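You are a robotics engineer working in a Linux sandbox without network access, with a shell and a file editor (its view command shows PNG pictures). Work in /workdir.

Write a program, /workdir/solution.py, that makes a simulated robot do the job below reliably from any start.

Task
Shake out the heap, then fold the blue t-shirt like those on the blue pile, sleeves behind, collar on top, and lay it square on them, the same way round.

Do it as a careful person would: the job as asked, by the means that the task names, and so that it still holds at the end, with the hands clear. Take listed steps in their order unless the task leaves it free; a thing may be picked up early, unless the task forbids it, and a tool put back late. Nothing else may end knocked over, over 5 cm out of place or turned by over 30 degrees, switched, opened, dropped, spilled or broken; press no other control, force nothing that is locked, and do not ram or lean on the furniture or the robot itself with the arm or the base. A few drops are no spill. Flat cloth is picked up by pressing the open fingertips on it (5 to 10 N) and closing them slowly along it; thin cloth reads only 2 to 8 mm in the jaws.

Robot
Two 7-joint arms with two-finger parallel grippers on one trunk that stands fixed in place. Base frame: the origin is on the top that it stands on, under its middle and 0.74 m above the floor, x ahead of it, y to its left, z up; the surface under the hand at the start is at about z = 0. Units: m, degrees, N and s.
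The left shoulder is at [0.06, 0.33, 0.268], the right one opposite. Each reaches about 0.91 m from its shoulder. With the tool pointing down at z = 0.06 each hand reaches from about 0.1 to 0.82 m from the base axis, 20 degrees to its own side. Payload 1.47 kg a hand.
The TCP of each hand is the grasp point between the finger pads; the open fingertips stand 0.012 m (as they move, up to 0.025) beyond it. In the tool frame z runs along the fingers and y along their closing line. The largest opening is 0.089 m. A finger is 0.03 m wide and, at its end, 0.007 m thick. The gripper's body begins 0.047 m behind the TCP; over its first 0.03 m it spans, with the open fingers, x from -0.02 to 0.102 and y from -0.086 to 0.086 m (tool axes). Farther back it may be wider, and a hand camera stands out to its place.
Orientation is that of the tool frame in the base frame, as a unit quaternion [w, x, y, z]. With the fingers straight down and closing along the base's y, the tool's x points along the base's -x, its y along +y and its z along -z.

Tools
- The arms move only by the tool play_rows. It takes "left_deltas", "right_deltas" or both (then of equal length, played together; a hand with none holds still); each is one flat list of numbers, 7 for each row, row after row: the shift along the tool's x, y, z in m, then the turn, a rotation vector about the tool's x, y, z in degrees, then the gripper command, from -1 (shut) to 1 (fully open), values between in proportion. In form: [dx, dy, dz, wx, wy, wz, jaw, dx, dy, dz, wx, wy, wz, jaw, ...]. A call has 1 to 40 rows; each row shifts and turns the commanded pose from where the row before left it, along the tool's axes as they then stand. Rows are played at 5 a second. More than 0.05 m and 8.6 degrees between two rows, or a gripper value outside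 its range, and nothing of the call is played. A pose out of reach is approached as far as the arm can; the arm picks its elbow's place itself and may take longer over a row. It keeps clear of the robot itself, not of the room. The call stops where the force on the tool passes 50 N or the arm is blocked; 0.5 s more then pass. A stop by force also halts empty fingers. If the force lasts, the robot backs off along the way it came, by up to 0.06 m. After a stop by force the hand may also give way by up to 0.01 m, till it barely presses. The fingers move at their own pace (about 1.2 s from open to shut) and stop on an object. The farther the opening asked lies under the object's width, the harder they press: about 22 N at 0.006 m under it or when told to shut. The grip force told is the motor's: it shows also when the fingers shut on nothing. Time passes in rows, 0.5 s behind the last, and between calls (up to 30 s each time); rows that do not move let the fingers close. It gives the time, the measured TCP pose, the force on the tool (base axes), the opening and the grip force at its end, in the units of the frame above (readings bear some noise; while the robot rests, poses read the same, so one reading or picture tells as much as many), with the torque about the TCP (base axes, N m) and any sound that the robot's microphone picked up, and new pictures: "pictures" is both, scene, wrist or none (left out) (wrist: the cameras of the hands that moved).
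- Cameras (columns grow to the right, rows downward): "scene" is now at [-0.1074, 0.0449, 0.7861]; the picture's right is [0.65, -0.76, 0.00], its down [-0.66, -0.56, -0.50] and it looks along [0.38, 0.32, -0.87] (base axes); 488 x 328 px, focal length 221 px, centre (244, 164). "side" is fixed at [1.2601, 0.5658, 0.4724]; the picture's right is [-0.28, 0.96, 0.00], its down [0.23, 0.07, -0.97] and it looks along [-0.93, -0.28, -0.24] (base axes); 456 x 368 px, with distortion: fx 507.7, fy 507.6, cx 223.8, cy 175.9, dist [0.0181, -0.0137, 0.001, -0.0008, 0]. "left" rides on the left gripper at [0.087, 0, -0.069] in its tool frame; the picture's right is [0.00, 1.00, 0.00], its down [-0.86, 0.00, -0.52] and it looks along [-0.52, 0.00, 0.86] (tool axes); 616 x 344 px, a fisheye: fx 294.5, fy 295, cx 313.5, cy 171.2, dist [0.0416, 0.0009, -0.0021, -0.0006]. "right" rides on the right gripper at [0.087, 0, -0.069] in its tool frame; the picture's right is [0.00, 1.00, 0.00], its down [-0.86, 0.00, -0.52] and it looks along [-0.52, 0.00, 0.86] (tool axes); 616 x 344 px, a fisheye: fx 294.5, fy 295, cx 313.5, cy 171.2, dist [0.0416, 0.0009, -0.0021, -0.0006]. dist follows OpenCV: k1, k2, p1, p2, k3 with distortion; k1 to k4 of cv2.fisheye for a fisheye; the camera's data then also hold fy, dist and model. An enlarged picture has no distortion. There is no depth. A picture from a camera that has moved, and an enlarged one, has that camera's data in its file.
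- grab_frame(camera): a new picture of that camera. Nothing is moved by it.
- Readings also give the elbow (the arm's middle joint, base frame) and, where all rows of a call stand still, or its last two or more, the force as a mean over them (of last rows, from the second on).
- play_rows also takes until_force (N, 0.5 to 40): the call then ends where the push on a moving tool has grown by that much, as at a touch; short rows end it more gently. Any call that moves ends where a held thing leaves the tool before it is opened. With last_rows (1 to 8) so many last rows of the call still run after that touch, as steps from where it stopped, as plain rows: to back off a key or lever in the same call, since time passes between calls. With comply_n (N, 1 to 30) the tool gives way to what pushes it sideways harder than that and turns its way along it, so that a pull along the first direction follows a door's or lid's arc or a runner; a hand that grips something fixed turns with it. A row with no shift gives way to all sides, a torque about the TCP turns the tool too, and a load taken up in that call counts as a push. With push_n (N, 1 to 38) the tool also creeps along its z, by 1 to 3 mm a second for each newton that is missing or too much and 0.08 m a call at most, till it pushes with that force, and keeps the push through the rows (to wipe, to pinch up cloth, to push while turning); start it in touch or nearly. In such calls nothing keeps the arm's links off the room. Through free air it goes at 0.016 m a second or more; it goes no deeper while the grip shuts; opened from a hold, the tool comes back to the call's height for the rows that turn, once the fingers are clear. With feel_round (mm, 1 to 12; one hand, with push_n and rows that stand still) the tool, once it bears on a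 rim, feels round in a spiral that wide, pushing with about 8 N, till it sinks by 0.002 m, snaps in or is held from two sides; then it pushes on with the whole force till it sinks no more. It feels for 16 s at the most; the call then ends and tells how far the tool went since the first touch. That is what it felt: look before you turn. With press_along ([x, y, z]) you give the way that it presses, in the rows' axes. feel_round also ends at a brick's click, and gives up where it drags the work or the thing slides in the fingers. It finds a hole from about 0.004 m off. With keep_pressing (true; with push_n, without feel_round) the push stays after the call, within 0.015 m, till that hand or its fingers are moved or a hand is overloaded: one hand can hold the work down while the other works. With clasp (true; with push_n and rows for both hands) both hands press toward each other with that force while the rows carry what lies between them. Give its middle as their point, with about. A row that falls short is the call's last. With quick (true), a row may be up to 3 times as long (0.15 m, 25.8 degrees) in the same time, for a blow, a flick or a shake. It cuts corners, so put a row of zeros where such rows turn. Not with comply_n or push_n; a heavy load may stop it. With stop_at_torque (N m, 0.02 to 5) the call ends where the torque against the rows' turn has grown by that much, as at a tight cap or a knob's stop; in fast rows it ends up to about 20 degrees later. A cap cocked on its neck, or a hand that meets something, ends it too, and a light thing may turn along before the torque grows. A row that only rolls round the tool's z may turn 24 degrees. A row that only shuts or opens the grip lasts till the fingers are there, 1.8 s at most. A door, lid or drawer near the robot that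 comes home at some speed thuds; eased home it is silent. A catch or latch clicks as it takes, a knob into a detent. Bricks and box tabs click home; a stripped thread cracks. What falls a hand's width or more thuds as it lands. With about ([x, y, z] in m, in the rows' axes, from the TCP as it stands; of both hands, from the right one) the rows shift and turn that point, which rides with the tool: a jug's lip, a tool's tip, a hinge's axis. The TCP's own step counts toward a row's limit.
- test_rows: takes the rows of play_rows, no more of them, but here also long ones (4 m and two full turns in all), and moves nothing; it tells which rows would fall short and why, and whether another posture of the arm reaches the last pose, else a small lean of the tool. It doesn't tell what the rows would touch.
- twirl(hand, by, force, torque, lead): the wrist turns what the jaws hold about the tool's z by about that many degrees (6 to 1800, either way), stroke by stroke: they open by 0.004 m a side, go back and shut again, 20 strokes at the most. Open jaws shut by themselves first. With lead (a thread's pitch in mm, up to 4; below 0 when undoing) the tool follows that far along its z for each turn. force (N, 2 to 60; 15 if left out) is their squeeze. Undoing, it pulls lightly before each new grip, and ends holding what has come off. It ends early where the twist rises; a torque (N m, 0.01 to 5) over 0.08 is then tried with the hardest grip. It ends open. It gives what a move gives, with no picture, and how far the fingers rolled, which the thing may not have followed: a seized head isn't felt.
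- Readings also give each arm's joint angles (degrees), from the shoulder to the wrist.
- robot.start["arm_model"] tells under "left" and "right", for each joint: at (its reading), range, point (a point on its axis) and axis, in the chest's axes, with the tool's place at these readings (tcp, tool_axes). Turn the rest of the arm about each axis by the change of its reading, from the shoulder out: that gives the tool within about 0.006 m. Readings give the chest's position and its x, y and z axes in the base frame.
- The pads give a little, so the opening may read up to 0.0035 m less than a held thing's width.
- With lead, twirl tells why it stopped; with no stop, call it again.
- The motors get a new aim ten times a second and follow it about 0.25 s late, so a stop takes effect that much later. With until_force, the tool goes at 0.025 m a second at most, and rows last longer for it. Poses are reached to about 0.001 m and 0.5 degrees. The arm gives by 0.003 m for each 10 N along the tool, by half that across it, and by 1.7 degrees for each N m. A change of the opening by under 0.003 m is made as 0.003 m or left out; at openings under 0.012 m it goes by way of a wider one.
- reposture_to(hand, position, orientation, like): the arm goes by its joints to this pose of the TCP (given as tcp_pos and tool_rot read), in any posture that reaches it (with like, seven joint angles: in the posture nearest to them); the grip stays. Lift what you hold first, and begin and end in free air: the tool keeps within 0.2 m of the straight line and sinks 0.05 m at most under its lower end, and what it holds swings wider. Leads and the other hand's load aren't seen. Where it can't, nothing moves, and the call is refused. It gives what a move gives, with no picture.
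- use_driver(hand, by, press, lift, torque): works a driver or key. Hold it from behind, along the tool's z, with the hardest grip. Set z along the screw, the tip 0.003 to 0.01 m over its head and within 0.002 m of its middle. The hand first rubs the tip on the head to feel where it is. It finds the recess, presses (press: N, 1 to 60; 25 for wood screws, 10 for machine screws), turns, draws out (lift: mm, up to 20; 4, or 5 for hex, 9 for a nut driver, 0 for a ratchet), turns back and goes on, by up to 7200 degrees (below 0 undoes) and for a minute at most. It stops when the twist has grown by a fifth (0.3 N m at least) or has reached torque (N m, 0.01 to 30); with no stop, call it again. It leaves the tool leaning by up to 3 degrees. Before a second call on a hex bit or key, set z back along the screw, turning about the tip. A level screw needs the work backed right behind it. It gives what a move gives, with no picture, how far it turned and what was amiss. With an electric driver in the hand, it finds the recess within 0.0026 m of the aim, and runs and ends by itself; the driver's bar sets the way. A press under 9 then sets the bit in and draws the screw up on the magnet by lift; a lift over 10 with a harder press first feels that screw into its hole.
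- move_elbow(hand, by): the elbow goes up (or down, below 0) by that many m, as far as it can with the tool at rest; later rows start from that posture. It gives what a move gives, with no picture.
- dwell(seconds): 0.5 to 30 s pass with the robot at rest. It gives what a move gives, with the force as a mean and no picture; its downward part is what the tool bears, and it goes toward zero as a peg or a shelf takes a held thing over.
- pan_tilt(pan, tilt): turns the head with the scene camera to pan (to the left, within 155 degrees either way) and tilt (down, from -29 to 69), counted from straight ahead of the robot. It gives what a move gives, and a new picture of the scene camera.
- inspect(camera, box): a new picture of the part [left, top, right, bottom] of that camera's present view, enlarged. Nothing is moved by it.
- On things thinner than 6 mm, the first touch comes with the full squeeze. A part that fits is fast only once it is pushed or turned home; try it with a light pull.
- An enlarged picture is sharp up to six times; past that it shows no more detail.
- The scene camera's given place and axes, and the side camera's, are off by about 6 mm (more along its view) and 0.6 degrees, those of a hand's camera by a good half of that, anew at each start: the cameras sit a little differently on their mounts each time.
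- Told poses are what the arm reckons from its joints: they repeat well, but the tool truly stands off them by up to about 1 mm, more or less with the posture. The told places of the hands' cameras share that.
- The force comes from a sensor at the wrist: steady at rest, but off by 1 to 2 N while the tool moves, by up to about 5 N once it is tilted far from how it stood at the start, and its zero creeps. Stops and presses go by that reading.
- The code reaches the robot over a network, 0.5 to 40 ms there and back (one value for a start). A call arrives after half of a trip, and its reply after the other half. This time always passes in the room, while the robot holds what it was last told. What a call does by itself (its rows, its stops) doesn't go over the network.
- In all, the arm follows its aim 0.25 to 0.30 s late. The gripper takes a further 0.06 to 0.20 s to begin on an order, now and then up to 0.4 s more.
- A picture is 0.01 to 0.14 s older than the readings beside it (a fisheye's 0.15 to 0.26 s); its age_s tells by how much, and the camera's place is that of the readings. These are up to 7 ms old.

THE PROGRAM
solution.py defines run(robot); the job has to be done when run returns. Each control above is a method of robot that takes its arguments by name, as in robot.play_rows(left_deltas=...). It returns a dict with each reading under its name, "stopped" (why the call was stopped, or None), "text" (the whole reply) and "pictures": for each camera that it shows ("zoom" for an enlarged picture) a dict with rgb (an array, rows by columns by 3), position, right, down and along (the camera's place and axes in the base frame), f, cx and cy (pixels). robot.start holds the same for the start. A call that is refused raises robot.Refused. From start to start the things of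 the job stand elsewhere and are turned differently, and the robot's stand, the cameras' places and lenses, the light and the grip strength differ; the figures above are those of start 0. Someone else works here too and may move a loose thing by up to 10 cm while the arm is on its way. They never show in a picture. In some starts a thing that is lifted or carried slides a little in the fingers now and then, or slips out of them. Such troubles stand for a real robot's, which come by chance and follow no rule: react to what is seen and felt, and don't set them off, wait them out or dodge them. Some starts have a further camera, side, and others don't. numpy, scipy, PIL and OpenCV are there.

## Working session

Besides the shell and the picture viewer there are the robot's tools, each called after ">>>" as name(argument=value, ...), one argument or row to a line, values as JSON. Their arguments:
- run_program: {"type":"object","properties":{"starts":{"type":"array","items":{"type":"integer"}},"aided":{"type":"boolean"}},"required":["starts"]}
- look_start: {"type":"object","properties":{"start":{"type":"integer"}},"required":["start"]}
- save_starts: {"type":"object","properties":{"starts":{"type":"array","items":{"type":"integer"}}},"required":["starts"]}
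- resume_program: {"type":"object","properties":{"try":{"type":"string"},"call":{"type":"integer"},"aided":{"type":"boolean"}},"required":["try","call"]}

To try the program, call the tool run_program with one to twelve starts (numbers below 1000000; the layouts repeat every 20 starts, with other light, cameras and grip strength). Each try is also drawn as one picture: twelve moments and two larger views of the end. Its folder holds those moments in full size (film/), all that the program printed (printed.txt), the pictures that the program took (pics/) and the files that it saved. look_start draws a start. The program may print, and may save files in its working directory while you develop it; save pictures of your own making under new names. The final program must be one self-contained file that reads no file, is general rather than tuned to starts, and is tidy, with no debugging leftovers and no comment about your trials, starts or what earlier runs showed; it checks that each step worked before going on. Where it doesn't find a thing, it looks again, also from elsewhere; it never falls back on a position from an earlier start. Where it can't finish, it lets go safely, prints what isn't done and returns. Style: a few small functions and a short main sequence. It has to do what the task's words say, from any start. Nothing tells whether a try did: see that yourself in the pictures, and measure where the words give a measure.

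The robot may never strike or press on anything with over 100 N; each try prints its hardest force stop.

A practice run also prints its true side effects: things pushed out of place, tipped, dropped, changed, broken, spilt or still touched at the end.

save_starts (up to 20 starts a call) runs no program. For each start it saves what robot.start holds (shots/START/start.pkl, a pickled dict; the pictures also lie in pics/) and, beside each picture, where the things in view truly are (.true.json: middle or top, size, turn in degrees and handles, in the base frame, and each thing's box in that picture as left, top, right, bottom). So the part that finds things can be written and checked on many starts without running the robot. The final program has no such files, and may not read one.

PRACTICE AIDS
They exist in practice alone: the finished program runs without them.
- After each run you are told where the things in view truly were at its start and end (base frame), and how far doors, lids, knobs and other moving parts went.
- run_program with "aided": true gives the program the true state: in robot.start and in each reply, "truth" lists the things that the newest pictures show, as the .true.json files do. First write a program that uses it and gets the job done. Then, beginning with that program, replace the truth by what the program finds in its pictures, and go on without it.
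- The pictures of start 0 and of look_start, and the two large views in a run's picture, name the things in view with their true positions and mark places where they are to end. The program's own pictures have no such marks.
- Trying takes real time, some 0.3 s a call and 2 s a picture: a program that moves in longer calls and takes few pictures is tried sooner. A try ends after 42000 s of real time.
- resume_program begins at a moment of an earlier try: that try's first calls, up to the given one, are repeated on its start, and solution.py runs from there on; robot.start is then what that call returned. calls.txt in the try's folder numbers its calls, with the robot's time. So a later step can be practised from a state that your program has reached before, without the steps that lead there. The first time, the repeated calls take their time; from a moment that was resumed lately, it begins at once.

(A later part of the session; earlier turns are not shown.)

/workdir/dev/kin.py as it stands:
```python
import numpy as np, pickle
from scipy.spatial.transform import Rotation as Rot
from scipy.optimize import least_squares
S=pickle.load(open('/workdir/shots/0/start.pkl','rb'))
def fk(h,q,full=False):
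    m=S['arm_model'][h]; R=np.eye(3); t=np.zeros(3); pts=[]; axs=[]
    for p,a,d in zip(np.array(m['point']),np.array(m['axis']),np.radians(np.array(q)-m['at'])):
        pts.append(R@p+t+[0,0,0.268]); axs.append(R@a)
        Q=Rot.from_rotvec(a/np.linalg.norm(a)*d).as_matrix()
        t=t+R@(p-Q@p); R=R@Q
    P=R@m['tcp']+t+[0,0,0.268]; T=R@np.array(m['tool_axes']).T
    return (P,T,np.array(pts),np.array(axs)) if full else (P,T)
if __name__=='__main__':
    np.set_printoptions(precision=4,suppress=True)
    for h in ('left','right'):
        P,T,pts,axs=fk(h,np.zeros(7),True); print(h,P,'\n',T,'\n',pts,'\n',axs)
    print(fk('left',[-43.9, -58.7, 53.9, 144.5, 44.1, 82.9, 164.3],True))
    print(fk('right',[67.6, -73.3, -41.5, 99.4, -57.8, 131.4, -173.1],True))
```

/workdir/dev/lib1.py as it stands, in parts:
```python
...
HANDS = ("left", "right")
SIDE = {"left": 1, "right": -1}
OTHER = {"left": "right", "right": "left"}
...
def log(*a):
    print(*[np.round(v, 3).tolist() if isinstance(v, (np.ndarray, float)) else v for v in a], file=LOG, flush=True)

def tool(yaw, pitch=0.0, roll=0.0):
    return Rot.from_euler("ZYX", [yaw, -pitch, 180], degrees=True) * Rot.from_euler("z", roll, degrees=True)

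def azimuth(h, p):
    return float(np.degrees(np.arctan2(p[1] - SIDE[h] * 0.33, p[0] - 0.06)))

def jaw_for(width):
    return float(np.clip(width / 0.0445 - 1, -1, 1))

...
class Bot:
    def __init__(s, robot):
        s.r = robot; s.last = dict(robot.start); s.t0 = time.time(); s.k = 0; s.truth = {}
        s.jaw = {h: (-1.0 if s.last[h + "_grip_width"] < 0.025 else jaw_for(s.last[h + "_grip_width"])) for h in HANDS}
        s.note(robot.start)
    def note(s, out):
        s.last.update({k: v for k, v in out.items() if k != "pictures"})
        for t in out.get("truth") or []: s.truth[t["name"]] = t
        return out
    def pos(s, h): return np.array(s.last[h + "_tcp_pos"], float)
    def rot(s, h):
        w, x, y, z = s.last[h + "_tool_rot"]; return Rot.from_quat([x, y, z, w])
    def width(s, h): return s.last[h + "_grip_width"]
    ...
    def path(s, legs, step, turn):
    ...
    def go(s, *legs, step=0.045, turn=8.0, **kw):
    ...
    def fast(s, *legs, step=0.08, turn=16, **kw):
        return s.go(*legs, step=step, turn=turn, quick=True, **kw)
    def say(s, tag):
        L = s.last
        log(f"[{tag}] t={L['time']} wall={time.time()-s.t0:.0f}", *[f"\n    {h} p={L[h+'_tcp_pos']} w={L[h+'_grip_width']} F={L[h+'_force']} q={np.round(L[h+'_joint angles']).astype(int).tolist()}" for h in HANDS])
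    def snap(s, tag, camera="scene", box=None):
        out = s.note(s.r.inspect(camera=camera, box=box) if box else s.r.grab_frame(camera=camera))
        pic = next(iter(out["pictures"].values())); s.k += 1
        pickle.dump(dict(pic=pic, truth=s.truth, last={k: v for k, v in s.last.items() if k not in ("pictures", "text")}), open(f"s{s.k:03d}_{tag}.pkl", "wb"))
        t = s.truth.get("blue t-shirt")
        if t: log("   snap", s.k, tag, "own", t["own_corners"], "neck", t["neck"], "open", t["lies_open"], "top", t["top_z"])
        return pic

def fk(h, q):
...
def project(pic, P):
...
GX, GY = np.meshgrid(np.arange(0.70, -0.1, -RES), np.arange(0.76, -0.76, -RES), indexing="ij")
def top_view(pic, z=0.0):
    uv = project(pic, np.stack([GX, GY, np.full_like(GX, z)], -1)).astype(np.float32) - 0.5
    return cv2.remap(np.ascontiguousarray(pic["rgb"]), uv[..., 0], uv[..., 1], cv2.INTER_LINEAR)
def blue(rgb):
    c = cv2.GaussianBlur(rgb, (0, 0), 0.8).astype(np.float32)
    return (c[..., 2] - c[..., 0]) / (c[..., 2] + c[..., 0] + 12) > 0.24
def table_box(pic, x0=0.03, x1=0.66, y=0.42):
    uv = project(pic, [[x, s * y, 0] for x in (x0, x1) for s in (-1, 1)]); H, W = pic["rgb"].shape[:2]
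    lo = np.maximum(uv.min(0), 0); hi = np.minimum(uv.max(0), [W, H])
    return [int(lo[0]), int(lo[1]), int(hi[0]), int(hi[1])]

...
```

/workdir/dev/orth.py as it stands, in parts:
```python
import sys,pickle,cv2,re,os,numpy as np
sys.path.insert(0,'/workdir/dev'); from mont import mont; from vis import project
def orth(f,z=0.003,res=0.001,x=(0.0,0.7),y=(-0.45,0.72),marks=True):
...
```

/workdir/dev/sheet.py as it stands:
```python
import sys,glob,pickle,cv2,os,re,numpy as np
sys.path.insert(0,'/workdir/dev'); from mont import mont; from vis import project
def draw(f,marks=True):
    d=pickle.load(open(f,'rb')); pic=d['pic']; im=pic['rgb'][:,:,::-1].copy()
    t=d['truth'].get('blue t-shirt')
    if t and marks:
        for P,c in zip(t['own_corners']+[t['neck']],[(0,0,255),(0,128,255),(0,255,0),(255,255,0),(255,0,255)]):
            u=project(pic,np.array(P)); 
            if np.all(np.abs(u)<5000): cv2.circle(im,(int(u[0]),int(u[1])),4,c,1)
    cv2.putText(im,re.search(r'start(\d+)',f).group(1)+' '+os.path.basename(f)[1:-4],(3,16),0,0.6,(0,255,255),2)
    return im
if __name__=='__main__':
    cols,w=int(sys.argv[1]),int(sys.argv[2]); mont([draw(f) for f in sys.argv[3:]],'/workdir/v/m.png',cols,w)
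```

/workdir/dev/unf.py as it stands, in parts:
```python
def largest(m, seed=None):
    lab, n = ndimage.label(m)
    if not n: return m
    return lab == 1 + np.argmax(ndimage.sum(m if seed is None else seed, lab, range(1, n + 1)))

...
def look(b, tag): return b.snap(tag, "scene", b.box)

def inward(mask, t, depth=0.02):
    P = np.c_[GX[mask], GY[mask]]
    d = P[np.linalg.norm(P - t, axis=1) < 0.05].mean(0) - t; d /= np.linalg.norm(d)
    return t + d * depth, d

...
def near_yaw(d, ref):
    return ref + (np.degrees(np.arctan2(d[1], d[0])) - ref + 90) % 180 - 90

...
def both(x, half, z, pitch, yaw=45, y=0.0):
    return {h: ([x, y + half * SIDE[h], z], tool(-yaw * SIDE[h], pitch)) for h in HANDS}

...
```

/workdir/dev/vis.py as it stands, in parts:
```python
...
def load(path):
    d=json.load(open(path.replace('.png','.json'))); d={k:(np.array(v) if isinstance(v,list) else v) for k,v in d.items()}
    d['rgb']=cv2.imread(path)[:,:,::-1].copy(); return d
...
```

```bash
cd /workdir; python dev/sheet.py 4 480 runs/007_start{1,10,32}/s00{4,5,6,7}*.pkl runs/007_start2/s01{2,3,4,5}*.pkl runs/007_start3/s01{0,1,2,3}*.pkl; cat runs/007_start2/log.txt | grep -v "^    \(left\|right\)" | cut -c1-200 | head -50
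```

```text
start 2 T 1
   snap 1 heap own [[0.44, 0.138, 0.002], [0.415, 0.156, 0.002], [0.446, 0.225, 0.026], [0.435, 0.218, 0.001]] neck [0.328, 0.187, 0.087] open 0.1 top 0.166
heap tip [0.3, 0.149] [0.986, 0.169] right
   short right 0.008 [0.3, 0.149, 0.032] head pan, tilt: [0.0, 50.0]
   short right 0.016 [0.3, 0.149, 0.024] head pan, tilt: [0.0, 50.0]
   slow: rows 2 took 2.5
[pinched] t=14.3 wall=208 
   short right 0.028 [0.36, 0.08, 0.84] head pan, tilt: [0.0, 50.0]
   snap 2 hang own [[0.487, 0.129, 0.669], [0.497, 0.15, 0.689], [0.364, 0.186, 0.585], [0.459, 0.239, 0.811]] neck [0.385, 0.169, 0.767] open 0.08 top 0.892
length 0.284
[laid] t=21.6 wall=532 
   snap 3 tip own [[0.439, -0.092, 0.002], [0.466, -0.088, 0.004], [0.336, -0.038, 0.001], [0.46, -0.097, 0.033]] neck [0.362, -0.228, 0.034] open 0.15 top 0.128
tip [0.337, -0.032] [-0.152, -0.988]
   slow: rows 2 took 2.8
[pinched] t=27.2 wall=774 
   snap 4 hang own [[0.434, -0.101, 0.128], [0.493, -0.158, 0.376], [0.378, -0.102, 0.842], [0.364, -0.135, 0.187]] neck [0.297, -0.081, 0.532] open 0.08 top 0.867
length 0.704
[laid] t=34.6 wall=973 
   snap 5 tip own [[0.453, -0.034, 0.002], [0.5, 0.082, 0.002], [0.408, 0.277, 0.352], [0.374, -0.159, 0.001]] neck [0.342, 0.186, 0.036] open 0.24 top 0.371
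tip [0.373, -0.167] [0.254, 0.967]
   slow: rows 2 took 2.9
[pinched] t=40.0 wall=1133 
   stopped: stopped in row 7 (left hand): the force on the tool changed by as much as was asked; the commanded pose now lies on the 
[taut] t=45.1 wall=1289 
span 0.689
   snap 6 spread own [[0.409, -0.313, 0.229], [0.421, 0.142, 0.18], [0.396, 0.305, 0.633], [0.389, -0.311, 0.637]] neck [0.395, 0.002, 0.477] open 0.12 top 0.663
flap 0.44 0.124
   snap 7 hang own [[0.456, 0.117, 0.441], [0.331, 0.11, 0.203], [0.335, 0.023, 0.227], [0.366, 0.092, 0.844]] neck [0.384, 0.112, 0.521] open 0.08 top 0.872
length 0.724
[laid] t=54.3 wall=1535 
   snap 8 tip own [[0.485, -0.131, 0.002], [0.477, 0.12, 0.002], [0.37, 0.091, 0.001], [0.407, -0.276, 0.381]] neck [0.445, -0.169, 0.052] open 0.2 top 0.41
tip [0.441, 0.112] [0.045, -0.999]
   slow: rows 2 took 3.8
[pinched] t=60.8 wall=1648 
   stopped: stopped in row 7 (left hand): the force on the tool changed by as much as was asked; the commanded pose now lies on the 
[taut] t=65.2 wall=1719 
span 0.707
   snap 9 spread own [[0.404, 0.057, 0.404], [0.4, 0.31, 0.617], [0.405, 0.122, 0.181], [0.39, -0.319, 0.636]] neck [0.421, -0.224, 0.31] open 0.1 top 0.661
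flap 0.448 0.132
   snap 10 hang own [[0.383, -0.055, 0.478], [0.385, -0.106, 0.836], [0.446, -0.121, 0.357], [0.321, -0.204, 0.158]] neck [0.395, -0.242, 0.232] open 0.08 top 0.878
length 0.78
   slow: rows 13 took 4.4
[laid] t=74.8 wall=1829 
   snap 11 tip own [[0.479, 0.315, 0.052], [0.404, 0.28, 0.412], [0.464, 0.067, 0.001], [0.284, -0.161, 0.006]] neck [0.37, -0.133, 0.01] open 0.21 top 0.452
tip [0.306, -0.136] [0.417, 0.909]
   slow: rows 2 took 5.7
[pinched] t=83.2 wall=1929 
   slow: rows 10 took 3.6
   stopped: stopped in row 7 (left hand): the force on the tool changed by as much as was asked; the commanded pose now lies on the 
[taut] t=88.8 wall=2007 
```

View /workdir/v/m.png

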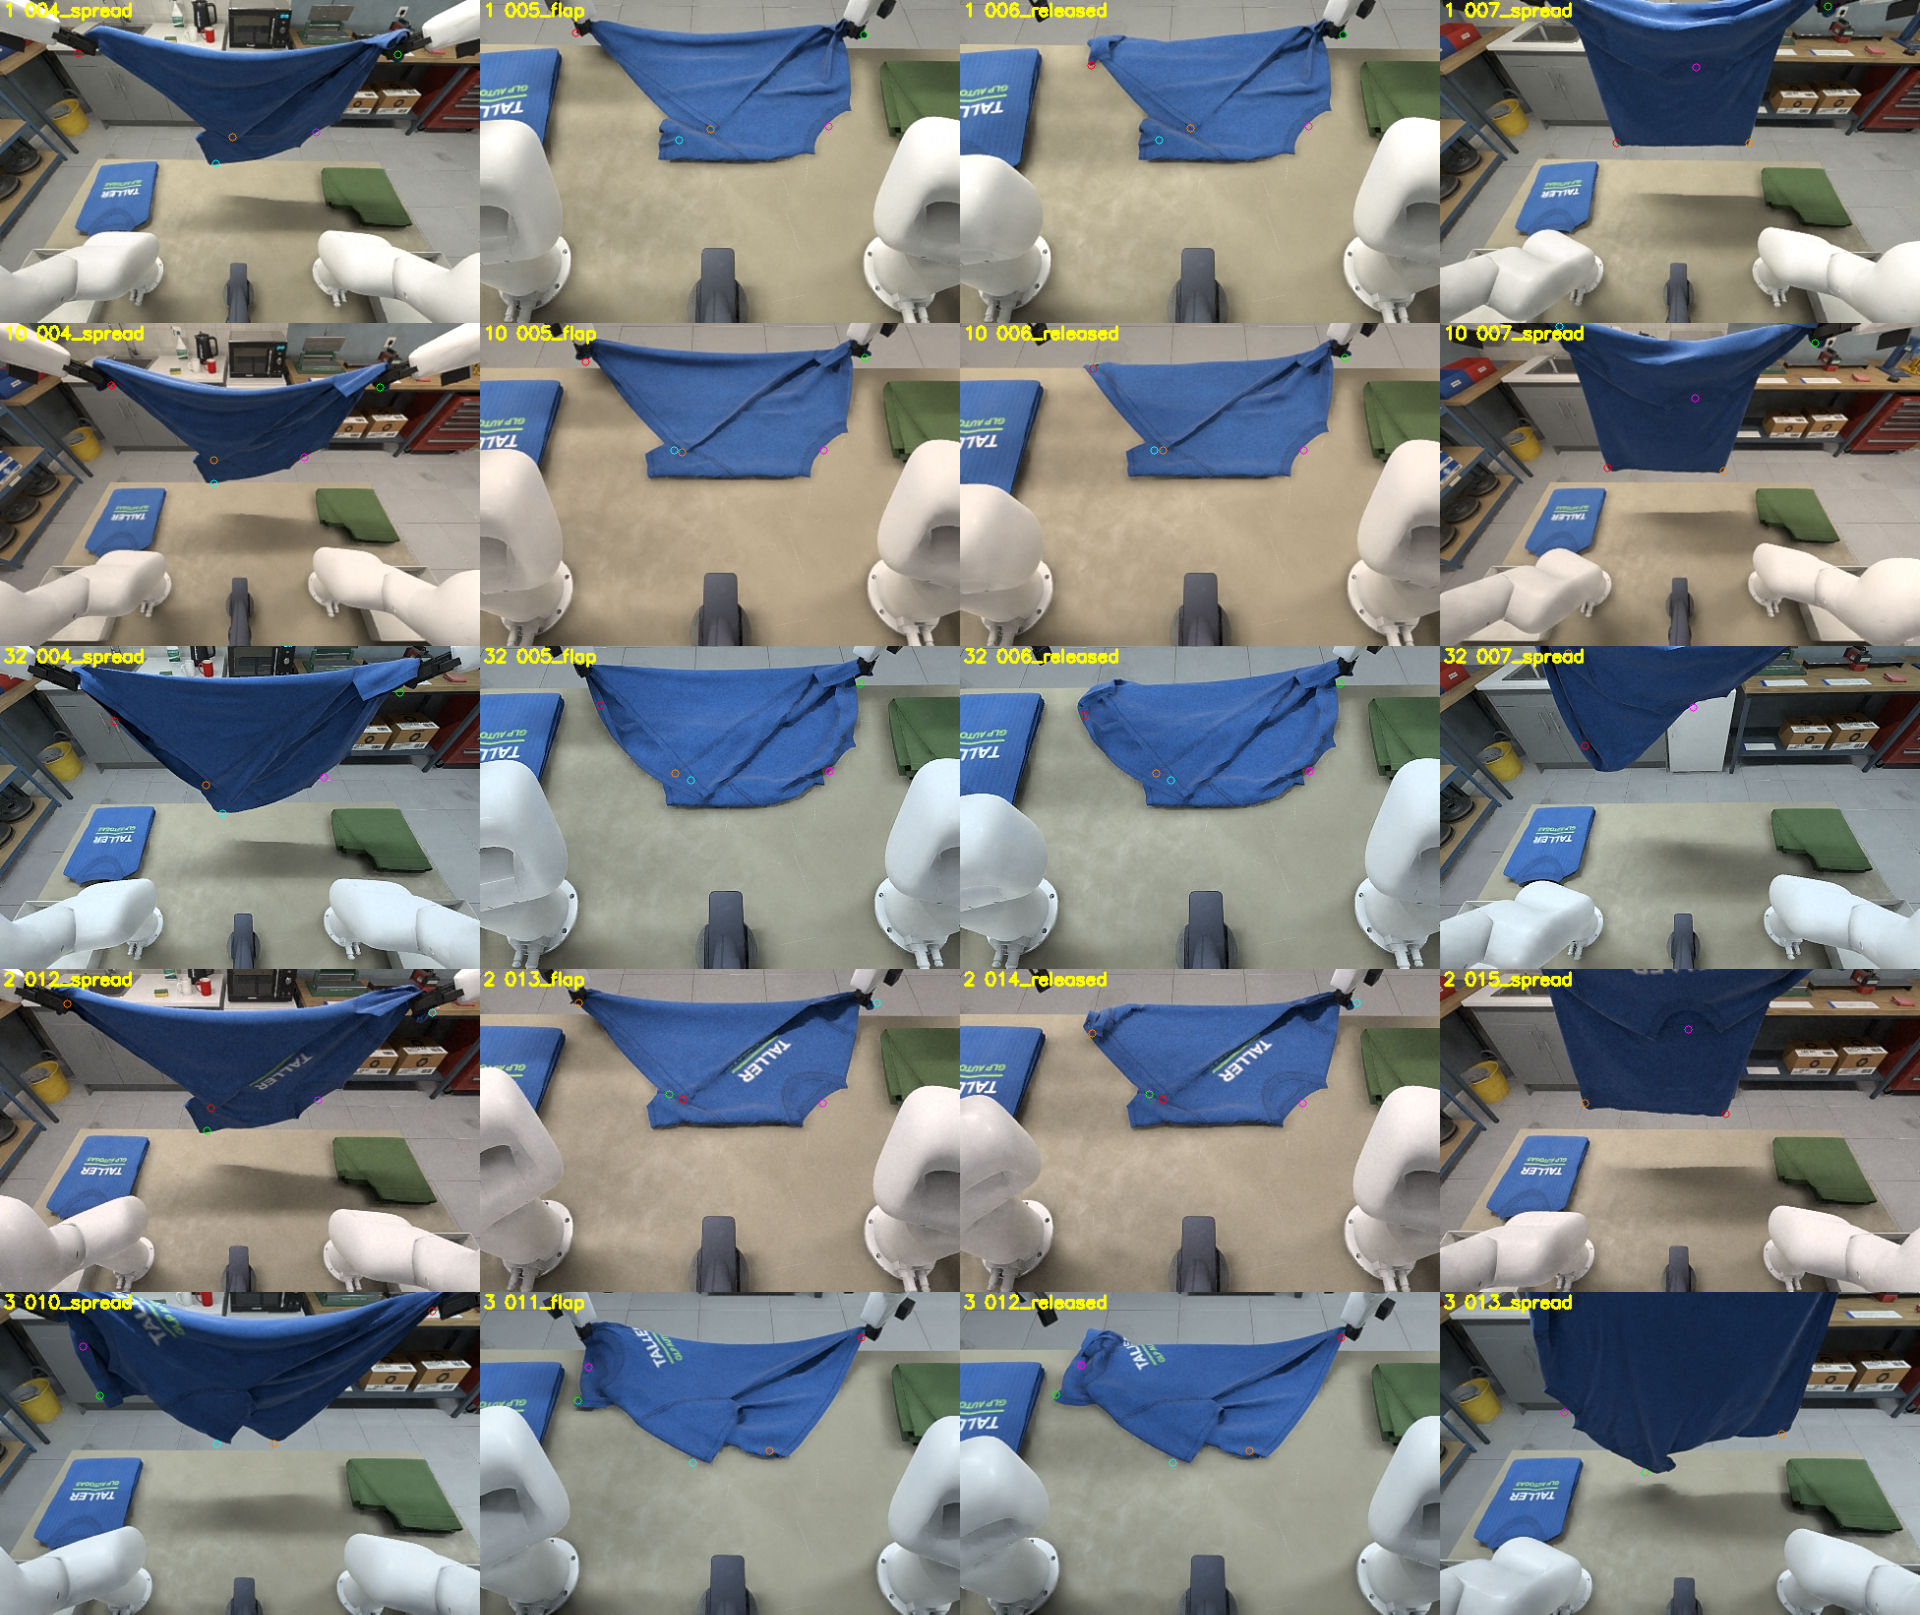

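```bash
cd /workdir
cat > dev/mock.py <<'E'
"""kinematic dry run: python dev/mock.py prog.py [start.pkl-like last state]"""
import sys,pickle,numpy as np,os
sys.path.insert(0,'/workdir/dev')
from scipy.spatial.transform import Rotation as Rot
from scipy.optimize import least_squares
import kin
LO=np.array([-360,-117,-360,-11,-360,-97,-360.]);HI=np.array([360,120,360,225,360,180,360.])
def segd(a,b,c,d):
    t=np.linspace(0,1,8)[:,None]; P=a+(b-a)*t; Q=c+(d-c)*t
    return np.linalg.norm(P[:,None]-Q[None],axis=2).min()
class Refused(Exception): pass
class Mock:
    Refused=Refused
    def __init__(s,last,pics):
        s.q={h:np.array(last[h+'_joint angles'],float) for h in('left','right')}; s.t=last['time']; s.pics=pics; s.n=0
        s.p={h:np.array(last[h+'_tcp_pos']) for h in s.q}; s.R={h:Rot.from_quat(np.roll(last[h+'_tool_rot'],-1)) for h in s.q}
        s.w={h:last[h+'_grip_width'] for h in s.q}; s.start=s.out(); s.start['pictures']=last.get('pictures',{})
    def out(s,**k):
        o=dict(time=round(s.t,1),stopped=None,text='',pictures={})
        for h in s.q:
            o.update({h+'_tcp_pos':s.p[h].round(4).tolist(),h+'_tool_rot':np.roll(s.R[h].as_quat(),1).tolist(),h+'_grip_width':s.w[h],h+'_force':[0,0,0],h+'_torque':[0,0,0],h+'_joint angles':s.q[h].tolist()})
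        o.update(k); return o
    def ik(s,h,p,R,q0):
        def f(q):
            P,T=kin.fk(h,q); return np.r_[(P-p)*100,(Rot.from_matrix(T)*R.inv()).as_rotvec()*30,(q-q0)*0.002,q[2]*0.001]
        r=least_squares(f,np.clip(q0,LO+.1,HI-.1),bounds=(LO,HI),max_nfev=12); return r.x,np.linalg.norm(r.fun[:6])/100
    def play_rows(s,left_deltas=None,right_deltas=None,quick=False,pictures=None,**kw):
        D={h:np.reshape(d,(-1,7)) for h,d in(('left',left_deltas),('right',right_deltas)) if d is not None}; n=len(next(iter(D.values()))); s.n+=1; W={}
        def warn(k,v,big=True):
            if k not in W or (v>W[k][0] if big else v<W[k][0]): W[k]=(round(float(v),3),i)
        for i in range(n):
            for h,d in D.items():
                r=d[i]; k=3 if quick else 1
                if np.linalg.norm(r[:3])>0.05*k+1e-9 or np.linalg.norm(r[3:6])>8.6*k+1e-9 and (np.linalg.norm(r[3:5])>1e-6 or abs(r[5])>24): raise Refused(f'row {r}')
                s.p[h]=s.p[h]+s.R[h].apply(r[:3]); s.R[h]=s.R[h]*Rot.from_rotvec(r[3:6],degrees=True); s.w[h]=max(0.005,(r[6]+1)*0.0445)
                q,e=s.ik(h,s.p[h],s.R[h],s.q[h]); dq=abs(q-s.q[h]).max(); s.q[h]=q
                if e>0.003: warn(h+' short',e)
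                if dq>32: warn(h+' dq',dq)
                if q[1]<-52: warn(h+' J2',q[1],False)
                if q[3]>158: warn(h+' J4',q[3])
                if abs(q[6])>175: warn(h+' J7',abs(q[6]))
            A={}
            for h in s.q:
                P,T,pts,_=kin.fk(h,s.q[h],True); A[h]=[(pts[0]*[1,1,0],pts[0],.063),(pts[0],pts[3],.055),(pts[3],pts[5],.05),(pts[5],pts[6],.045),(pts[6],P-T[:,2]*.08,.045),(P-T[:,2]*.06-T[:,1]*.065,P-T[:,2]*.06+T[:,1]*.065,.022),(P-T[:,2]*.07,P-T[:,2]*.07+T[:,0]*.09,.022),(P-T[:,2]*.05,P+T[:,2]*.01,.016)]
            d=min(segd(a,b,c,e)-r-t for a,b,r in A['left'] for c,e,t in A['right'])
            if d<0.04: warn('gap',d,False)
        s.t+=n*0.2+0.5
        if W: print(f'call {s.n} t={s.t:.1f} rows {n}',W,{h:s.p[h].round(2).tolist() for h in D})
        return s.out()
    def reposture_to(s,hand,position,orientation,like=None):
        s.p[hand]=np.array(position); s.R[hand]=Rot.from_quat(np.roll(orientation,-1)); s.q[hand],_=s.ik(hand,s.p[hand],s.R[hand],np.array(like)); s.t+=4; return s.out()
    def pic(s): return s.out(pictures={'scene':s.pics(s)})
    def grab_frame(s,camera): return s.pic()
    def inspect(s,camera,box): return s.pic()
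    def pan_tilt(s,pan,tilt): return s.pic()
    def dwell(s,seconds): s.t+=seconds; return s.out()
def synth(polys,base):
    import cv2,vis
    pic=dict(base); im=np.zeros_like(base['rgb']); im[:]=(170,165,140)
    for P in polys:
        P=np.array(P,float); P=np.c_[P,np.zeros(len(P))] if P.shape[1]==2 else P
        cv2.fillPoly(im,[np.round((vis.project(pic,P)-.5)*16).astype(np.int32)],(60,100,180),shift=4)
    pic['rgb']=im; return pic
E
cat > dev/fold.py <<'E'
TIP = 0.0245
def wrist_reach(h, p, R):
    z = R.apply([0, 0, 1]); d = p - 0.2467 * z - [0.06, 0.33 * SIDE[h], 0.268]; a = d @ z
    return np.hypot(a, np.linalg.norm(d - a * z) - 0.076)

def tip_pose(h, p, yaw, jaw=None, pitch=0.0, radial=True):
    """Fingertips at p; leans as little as the reach allows, radially or about the closing line only."""
    p = np.array(p, float); az = np.radians(azimuth(h, p))
    for lean in np.arange(0, 76, 2.0):
        R = Rot.from_rotvec(np.array([np.sin(az), -np.cos(az), 0]) * np.radians(lean)) * tool(yaw, pitch) if radial else tool(yaw, pitch + lean)
        q = p - TIP * R.apply([0, 0, 1]) + [0, 0, 0 if radial else 0.012 * np.sin(np.radians(lean))]
        if wrist_reach(h, q, R) < 0.625: break
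    return (q, R, jaw)

def tip(b, h): return b.pos(h) + TIP * b.rot(h).apply([0, 0, 1])

def nip(b, spots, width=0.055, z=0.0, above=0.09):
    at = lambda dz: {h: (lambda t: (t[0] + [0, 0, dz], t[1], jaw_for(width)))(tip_pose(h, [*xy, z], yaw, radial=False)) for h, (xy, yaw) in spots.items()}
    b.fast(at(above), dict(at(0.035), step=0.04), dict(at(0.008), step=0.02))
    for attempt in range(3):
        try:
            b.go(at(0), {h: (None, None, -1) for h in spots}); break
        except Stop as e:
            if "left the tool" not in str(e): raise
    b.say("nipped")
    return all(b.width(h) > 0.0015 for h in spots)

def let_go(b, hands, width=0.05, rise=0.08):
    b.go({h: (None, None, jaw_for(width)) for h in hands}); b.fast({h: (b.pos(h) + [0, 0, rise],) for h in hands}, step=0.04)

def aside(b):
    b.fast({h: ([0.42, 0.45 * SIDE[h], 0.33], tool(-30 * SIDE[h]), jaw_for(0.055)) for h in HANDS}, step=0.1, turn=20)

def points(m): return np.c_[GX[m], GY[m]]
def cloth(pic, y_max=0.335, z=0.004):
    m = blue(top_view(pic, z)) & (GX < 0.63) & (GY < y_max) & (GY > -0.5)
    return ndimage.binary_fill_holes(largest(ndimage.binary_opening(m, iterations=1)))

def lay_hem(b):
    half = (b.pos("left") - b.pos("right"))[1] / 2
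    b.fast(both(0.35, half, 0.50, 10), both(0.47, half, 0.37, 5), both(0.61, half, 0.22, 0), both(0.60, half - 0.02, 0.12, 0), both(0.52, half - 0.06, 0.06, 0), step=0.06)
    look(b, "hemlaid"); let_go(b, HANDS); aside(b)

def pick_hem(b):
    P = points(cloth(look(b, "hem"))); c = {h: P[np.argmax(P @ [-1, 0.6 * SIDE[h]])] for h in HANDS}
    u = c["left"] - c["right"]; span = np.linalg.norm(u); u /= span; n = np.array([u[1], -u[0]]); a = np.degrees(np.arctan2(n[1], n[0])); log("hem", c["left"], c["right"], span)
    nip(b, {h: (c[h] + 0.014 * n - 0.018 * u * SIDE[h], a - 90 * SIDE[h]) for h in HANDS})
    return span / 2 - 0.018

def hem_pose(x, z, half, y0, pitch=None):
    pitch = np.interp(z, [0.3, 0.8], [0, 70]) if pitch is None else pitch
    return {h: tip_pose(h, [x, y0 + half * SIDE[h], z], -90 * SIDE[h], pitch=pitch) for h in HANDS}

def lay_out(b, half, y0, x_land):
    P = lambda x, z: hem_pose(x, z, half, y0)
    b.fast({h: (b.pos(h) + [0, 0, 0.08],) for h in HANDS}, P(0.42, 0.4), P(0.40, 0.80))
    b.fast(P(0.40, 0.72), P(0.40, 0.80), P(0.40, 0.72), P(0.40, 0.80), dict(P(0.40, 0.80), n=3), step=0.1); b.snap("hemhold"); b.say("hemhold")
    b.fast(dict(P(x_land, 0.76), step=0.04), dict(P(x_land, 0.76), n=2), P(x_land + 0.04, 0.60), P(0.50, 0.38), P(0.66, 0.20), dict(P(0.78, 0.09), step=0.04), step=0.06)
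    Q = points(cloth(look(b, "drawn"))); x_top = np.mean([Q[abs(Q[:, 1] - y0 - s * 0.075) < 0.025, 0].min() for s in (1, -1)]); log("top", x_top)
    x_hem = x_top + 0.125; x_fold = x_top + 0.36
    b.go(P(x_fold + 0.08, 0.17), P(x_fold - 0.02, 0.20), P(x_fold - 0.14, 0.12), P(x_hem + 0.02, 0.035), P(x_hem + 0.014, 0.006))
    let_go(b, HANDS); aside(b); return x_top

def arc(b, ends, yaws, lift=0.8, n=8, z=0.012):
    p0 = {h: tip(b, h)[:2] for h in ends}; legs = []
    for a in np.linspace(0, np.pi, n + 1)[1:]:
        t = (1 - np.cos(a)) / 2
        legs.append({h: tip_pose(h, [*(p0[h] + (e - p0[h]) * t), z * t + lift * np.linalg.norm(e - p0[h]) / 2 * np.sin(a)], yaws[h]) for h, e in ends.items()})
    b.go(*legs)

def side_fold(b, h, x_top, y0):
    s = SIDE[h]; o = OTHER[h]; m = cloth(look(b, "before")); Q = points(m)
    x_far = Q[abs(Q[:, 1] - y0) < 0.1, 0].max(); edge = s * (s * Q[abs(Q[:, 0] - (x_far - 0.05)) < 0.015, 1]).max()
    S = Q[(Q[:, 0] < x_far - 0.1)]; t = S[np.argmax(S @ [-0.5, s])]; xy, d = inward(m, t, 0.014); log("side", x_far, edge, t, d)
    yaws = {h: near_yaw([d[1], -d[0]], -20 * s), o: 10 * s}
    nip(b, {h: (xy, yaws[h]), o: ((min(x_far, 0.6) - 0.04, edge - s * 0.014), yaws[o])})
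    b.go({h: tip_pose(h, [*xy, 0.03], yaws[h])}, {h: tip_pose(h, [x_top + 0.115, y0 + s * 0.36, 0.06], -10 * s)}); look(b, "sleeve")
    line = y0 + s * 0.138; yaws[h] = -10 * s
    arc(b, {g: np.array([tip(b, g)[0], 2 * line - tip(b, g)[1]]) for g in HANDS}, yaws, z=0.016); b.say("folded")
    let_go(b, HANDS); aside(b); return x_far
E
cat > dev/e7.py <<'E'
def run(robot):
    b = Bot(robot); b.box = table_box(b.snap("first"), x0=0.05, x1=0.68, y=0.5)
    try: main(b, robot)
    except (Stop, robot.Refused) as e: log("ABORT", e); b.say("abort")

def main(b, robot):
    var = {55: 0, 57: 1}.get(round(b.last["time"]), 0); y0 = 0.02; log("variant", var)
    lay_hem(b); half = pick_hem(b); x_top = lay_out(b, half, y0, 0.25)
    x_far = side_fold(b, "right", x_top, y0)
    if var == 0:
        Q = points(cloth(look(b, "onefold"))); xs = {"right": x_top + 0.085, "left": min(x_far, 0.6) - 0.055}
        yaws = {"right": 10, "left": -10}
        nip(b, {h: ((x, Q[abs(Q[:, 0] - x) < 0.015, 1].min() + 0.016), yaws[h]) for h, x in xs.items()}, width=0.065)
        b.go({h: tip_pose(h, tip(b, h) + [0, -0.10, 0.02], yaws[h]) for h in HANDS})
        line = y0 + 0.14 - 0.10
        arc(b, {g: np.array([tip(b, g)[0], 2 * line - tip(b, g)[1]]) for g in HANDS}, yaws, n=10, z=0.008); b.say("turned"); look(b, "turning")
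        let_go(b, HANDS, 0.065); aside(b)
        Q = points(cloth(look(b, "turned"))); x = (x_top + x_far) / 2 + 0.01; y = Q[abs(Q[:, 0] - x) < 0.015, 1].max() - 0.02
        nip(b, {"left": ((x, y), 0)}, width=0.06)
        b.go({"left": tip_pose("left", [x, y + 0.02, 0.06], 0)}, {"left": tip_pose("left", [0.38, 0.645, 0.06], 0)}, {"left": tip_pose("left", [0.38, 0.65, 0.045], 0)}, step=0.03)
        let_go(b, ["left"]); b.fast({"left": ([0.45, 0.2, 0.42], tool(0))})
    else:
        side_fold(b, "left", x_top, y0); look(b, "twofold")
        yaws = {h: -70 * SIDE[h] for h in HANDS}
        nip(b, {h: ((x_top + 0.045, y0 + SIDE[h] * 0.11), yaws[h]) for h in HANDS}, width=0.065)
        P = lambda x, z: {h: tip_pose(h, [x, y0 + SIDE[h] * 0.11, z], yaws[h], pitch=20) for h in HANDS}
        b.go(P(x_top + 0.07, 0.08), P(0.45, 0.26), P(0.56, 0.42), dict(P(0.56, 0.42), n=4)); b.snap("hung")
        b.go(P(0.55, 0.33), P(0.36, 0.13), P(0.25, 0.04), P(0.24, 0.01)); let_go(b, HANDS, 0.065); aside(b)
    b.snap("end"); b.snap("endzoom", "scene", table_box(b.snap("end2"), 0.1, 0.65, 0.7)); b.say("end")
E
cat dev/lib1.py dev/unf.py dev/fold.py dev/e7.py > solution.py
cat > dev/t7.py <<'E'
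import sys,pickle,os,numpy as np
sys.path.insert(0,'/workdir/dev'); import mock
os.chdir('/tmp')
for st in (0,1):
    d=pickle.load(open(f'/workdir/runs/007_start{st}/s007_spread.pkl','rb'))
    G={}; exec(open('/workdir/solution.py').read(),G)
    y0=0.02; xt=0.22
    full=[(xt,.075),(xt+.045,.225),(xt+.10,.31),(xt+.2,.28),(xt+.24,.225),(xt+.365,.225)]
    half=[(xt,.075),(xt+.025,.143),(xt+.365,.143)]
    sh=lambda a,b,dy=0:[(x,y0+y+dy) for x,y in a]+[(x,y0-y+dy) for x,y in b[::-1]]
    def pics(m):
        tag=sys._getframe(3).f_locals.get('tag'); pics.n+=tag=='before'
        P={'hem':[(.35,.23),(.6,.23),(.6,-.22),(.35,-.22)],'onefold':sh(full,half),'turned':sh(half,half,.186),'before':sh(full,full if pics.n==1 else half)}.get(tag,sh(full,full))
        return mock.synth([P],d['pic'])
    pics.n=0
    m=mock.Mock(d['last'],pics); G['run'](m); print('end',m.t); print(''.join(l for l in open('log.txt') if 'ABORT' in l))
E
python dev/t7.py
```

```text
call 5 t=63.4 rows 9 {'left J4': (158.909, 8)} {'left': [0.36, 0.21, 0.03], 'right': [0.36, -0.2, 0.03]}
call 6 t=64.3 rows 2 {'left J4': (158.962, 0), 'right J4': (158.022, 0)} {'left': [0.36, 0.21, 0.02], 'right': [0.36, -0.2, 0.02]}
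call 7 t=67.0 rows 11 {'right dq': (37.411, 10)} {'left': [0.4, 0.25, 0.81], 'right': [0.4, -0.21, 0.81]}
call 9 t=75.2 rows 25 {'left J2': (-92.154, 24), 'right J2': (-76.705, 24)} {'left': [0.78, 0.22, 0.11], 'right': [0.78, -0.18, 0.11]}
call 10 t=78.7 rows 15 {'left J2': (-117.0, 11), 'right J2': (-117.0, 12)} {'left': [0.36, 0.22, 0.03], 'right': [0.36, -0.18, 0.03]}
call 11 t=79.4 rows 1 {'left J2': (-117.0, 0), 'right J2': (-117.0, 0)} {'left': [0.36, 0.22, 0.03], 'right': [0.36, -0.18, 0.03]}
call 12 t=80.3 rows 2 {'left J2': (-116.862, 0), 'right J2': (-116.993, 0)} {'left': [0.36, 0.22, 0.11], 'right': [0.36, -0.18, 0.11]}
call 13 t=81.6 rows 4 {'left J2': (-112.814, 0), 'right J2': (-114.013, 0)} {'left': [0.42, 0.45, 0.33], 'right': [0.42, -0.45, 0.33]}
call 14 t=84.7 rows 13 {'left J2': (-109.358, 12), 'right J2': (-117.0, 9), 'right J4': (162.238, 12)} {'left': [0.54, -0.19, 0.03], 'right': [0.32, -0.27, 0.03]}
call 15 t=85.6 rows 2 {'left J2': (-112.451, 1), 'right J2': (-115.541, 0), 'right J4': (162.436, 0)} {'left': [0.54, -0.19, 0.03], 'right': [0.32, -0.27, 0.02]}
call 16 t=87.3 rows 6 {'right J2': (-117.0, 3), 'right J4': (161.318, 0)} {'right': [0.33, -0.34, 0.08]}
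call 17 t=90.8 rows 15 {'left J2': (-117.0, 6), 'right J2': (-117.0, 0), 'gap': (-0.007, 10)} {'left': [0.54, -0.04, 0.04], 'right': [0.33, 0.1, 0.04]}
call 18 t=91.5 rows 1 {'left J2': (-117.0, 0), 'right J2': (-117.0, 0), 'gap': (0.02, 0)} {'left': [0.54, -0.04, 0.04], 'right': [0.33, 0.1, 0.04]}
call 19 t=92.4 rows 2 {'left J2': (-114.847, 0), 'right J2': (-115.772, 0), 'gap': (0.01, 1)} {'left': [0.54, -0.04, 0.12], 'right': [0.33, 0.1, 0.12]}
call 20 t=94.1 rows 6 {'left J2': (-112.917, 1), 'right J2': (-114.055, 1), 'gap': (0.02, 0)} {'left': [0.42, 0.45, 0.33], 'right': [0.42, -0.45, 0.33]}
call 21 t=97.0 rows 12 {'left J2': (-117.0, 10), 'right J2': (-117.0, 4)} {'left': [0.53, -0.11, 0.03], 'right': [0.3, -0.11, 0.03]}
call 22 t=97.9 rows 2 {'left J2': (-117.0, 0), 'right J2': (-117.0, 0)} {'left': [0.53, -0.11, 0.02], 'right': [0.3, -0.11, 0.02]}
call 23 t=99.0 rows 3 {'left J2': (-116.117, 0), 'right J2': (-117.0, 0), 'right J4': (160.967, 2)} {'left': [0.53, -0.21, 0.04], 'right': [0.3, -0.21, 0.04]}
call 24 t=103.5 rows 20 {'left J2': (-117.0, 11), 'right J2': (-116.891, 0), 'right J4': (159.219, 0), 'gap': (0.039, 11)} {'left': [0.53, 0.33, 0.03], 'right': [0.3, 0.33, 0.03]}
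call 25 t=104.2 rows 1 {'left J2': (-117.0, 0), 'right J2': (-110.282, 0)} {'left': [0.53, 0.33, 0.03], 'right': [0.3, 0.33, 0.03]}
call 26 t=105.1 rows 2 {'left J2': (-116.997, 0), 'right J2': (-107.718, 0)} {'left': [0.53, 0.33, 0.11], 'right': [0.3, 0.33, 0.11]}
call 27 t=107.4 rows 9 {'left J2': (-114.508, 0), 'right J2': (-111.999, 4)} {'left': [0.42, 0.45, 0.33], 'right': [0.42, -0.45, 0.33]}
call 28 t=109.5 rows 8 {'left J2': (-117.0, 4)} {'left': [0.41, 0.31, 0.03]}
call 29 t=110.4 rows 2 {'left J2': (-117.0, 0)} {'left': [0.41, 0.31, 0.02]}
call 30 t=113.9 rows 15 {'left J2': (-117.0, 0)} {'left': [0.38, 0.65, 0.07]}
call 31 t=114.6 rows 1 {'left J2': (-117.0, 0)} {'left': [0.38, 0.65, 0.07]}
call 32 t=115.5 rows 2 {'left J2': (-114.775, 0)} {'left': [0.38, 0.65, 0.15]}
call 33 t=117.4 rows 7 {'left J2': (-110.725, 0)} {'left': [0.45, 0.2, 0.42]}
end 117.40000000000005

call 5 t=65.4 rows 9 {'left J4': (158.916, 8), 'right J4': (158.454, 8)} {'left': [0.36, 0.21, 0.03], 'right': [0.36, -0.2, 0.03]}
call 6 t=66.3 rows 2 {'left J4': (158.962, 0), 'right J4': (158.493, 0)} {'left': [0.36, 0.21, 0.02], 'right': [0.36, -0.2, 0.02]}
call 7 t=69.0 rows 11 {'left dq': (33.421, 10), 'right dq': (36.937, 10)} {'left': [0.4, 0.25, 0.81], 'right': [0.4, -0.21, 0.81]}
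call 9 t=77.2 rows 25 {'left J2': (-90.319, 24), 'right J2': (-80.532, 24)} {'left': [0.78, 0.23, 0.11], 'right': [0.78, -0.19, 0.11]}
call 10 t=80.7 rows 15 {'left J2': (-117.0, 11), 'right J2': (-117.0, 12)} {'left': [0.36, 0.23, 0.03], 'right': [0.36, -0.19, 0.03]}
call 11 t=81.4 rows 1 {'left J2': (-117.0, 0), 'right J2': (-117.0, 0)} {'left': [0.36, 0.23, 0.03], 'right': [0.36, -0.19, 0.03]}
call 12 t=82.3 rows 2 {'left J2': (-116.868, 0), 'right J2': (-116.997, 0)} {'left': [0.36, 0.23, 0.11], 'right': [0.36, -0.19, 0.11]}
call 13 t=83.6 rows 4 {'left J2': (-112.773, 0), 'right J2': (-113.959, 0)} {'left': [0.42, 0.45, 0.33], 'right': [0.42, -0.45, 0.33]}
call 14 t=86.7 rows 13 {'left J2': (-109.192, 12), 'right J2': (-117.0, 9), 'right J4': (161.98, 12)} {'left': [0.54, -0.19, 0.03], 'right': [0.32, -0.28, 0.03]}
call 15 t=87.6 rows 2 {'left J2': (-112.84, 1), 'right J2': (-115.665, 0), 'right J4': (162.169, 0)} {'left': [0.54, -0.19, 0.03], 'right': [0.32, -0.27, 0.02]}
call 16 t=89.3 rows 6 {'right J2': (-117.0, 3), 'right J4': (161.07, 0)} {'right': [0.33, -0.34, 0.08]}
call 17 t=92.8 rows 15 {'left J2': (-117.0, 6), 'right J2': (-117.0, 0), 'gap': (-0.008, 10)} {'left': [0.54, -0.04, 0.04], 'right': [0.33, 0.1, 0.04]}
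call 18 t=93.5 rows 1 {'left J2': (-117.0, 0), 'right J2': (-117.0, 0), 'gap': (0.019, 0)} {'left': [0.54, -0.04, 0.04], 'right': [0.33, 0.1, 0.04]}
call 19 t=94.4 rows 2 {'left J2': (-114.869, 0), 'right J2': (-115.796, 0), 'gap': (0.008, 1)} {'left': [0.54, -0.04, 0.12], 'right': [0.33, 0.1, 0.12]}
call 20 t=96.1 rows 6 {'left J2': (-112.927, 1), 'right J2': (-114.072, 1), 'gap': (0.017, 0)} {'left': [0.42, 0.45, 0.33], 'right': [0.42, -0.45, 0.33]}
call 21 t=99.4 rows 14 {'left J2': (-117.0, 5), 'right J2': (-111.602, 5), 'left J4': (162.6, 13)} {'left': [0.33, 0.31, 0.03], 'right': [0.53, 0.23, 0.03]}
call 22 t=100.3 rows 2 {'left J2': (-115.367, 0), 'left J4': (162.796, 0), 'right J2': (-113.815, 1)} {'left': [0.33, 0.31, 0.02], 'right': [0.53, 0.23, 0.03]}
call 23 t=101.8 rows 5 {'left J2': (-117.0, 3), 'left J4': (161.69, 0)} {'left': [0.33, 0.38, 0.08]}
call 24 t=105.3 rows 15 {'left J2': (-117.0, 0), 'right J2': (-117.0, 8), 'gap': (-0.014, 9)} {'left': [0.33, -0.06, 0.04], 'right': [0.54, 0.09, 0.04]}
call 25 t=106.0 rows 1 {'left J2': (-117.0, 0), 'right J2': (-117.0, 0), 'gap': (0.014, 0)} {'left': [0.33, -0.06, 0.04], 'right': [0.54, 0.09, 0.04]}
call 26 t=106.9 rows 2 {'left J2': (-115.315, 0), 'right J2': (-114.997, 0), 'gap': (0.001, 1)} {'left': [0.33, -0.06, 0.12], 'right': [0.54, 0.09, 0.12]}
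call 27 t=108.6 rows 6 {'left J2': (-114.271, 1), 'right J2': (-114.541, 0), 'gap': (0.017, 0)} {'left': [0.42, 0.45, 0.33], 'right': [0.42, -0.45, 0.33]}
call 28 t=111.1 rows 10 {'left J2': (-117.0, 2), 'right J2': (-117.0, 2), 'gap': (0.007, 9), 'left J4': (158.647, 9)} {'left': [0.26, 0.13, 0.03], 'right': [0.26, -0.09, 0.03]}
call 29 t=112.0 rows 2 {'left J2': (-116.955, 1), 'left J4': (158.855, 1), 'right J2': (-117.0, 0), 'gap': (0.007, 1)} {'left': [0.26, 0.13, 0.02], 'right': [0.26, -0.09, 0.02]}
call 30 t=116.1 rows 18 {'left J2': (-117.0, 0), 'left J4': (167.98, 2), 'right J2': (-117.0, 0), 'gap': (0.029, 0), 'right J4': (163.931, 2)} {'left': [0.56, 0.14, 0.44], 'right': [0.56, -0.1, 0.44]}
call 31 t=119.6 rows 15 {'left J2': (-117.0, 6), 'right J2': (-117.0, 6), 'left J4': (177.763, 14), 'right J4': (172.507, 14)} {'left': [0.24, 0.14, 0.03], 'right': [0.24, -0.1, 0.03]}
call 32 t=120.3 rows 1 {'left J2': (-94.165, 0), 'left J4': (177.471, 0), 'right J2': (-100.851, 0), 'right J4': (172.255, 0)} {'left': [0.24, 0.14, 0.03], 'right': [0.24, -0.1, 0.03]}
call 33 t=121.2 rows 2 {'left J2': (-96.661, 1), 'left J4': (177.639, 0), 'right J2': (-101.153, 0), 'right J4': (172.106, 0)} {'left': [0.24, 0.14, 0.11], 'right': [0.24, -0.1, 0.11]}
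call 34 t=122.7 rows 5 {'left J2': (-98.862, 0), 'left J4': (168.83, 0), 'right J2': (-104.48, 0), 'right J4': (166.05, 0)} {'left': [0.42, 0.45, 0.33], 'right': [0.42, -0.45, 0.33]}
end 122.70000000000006
```

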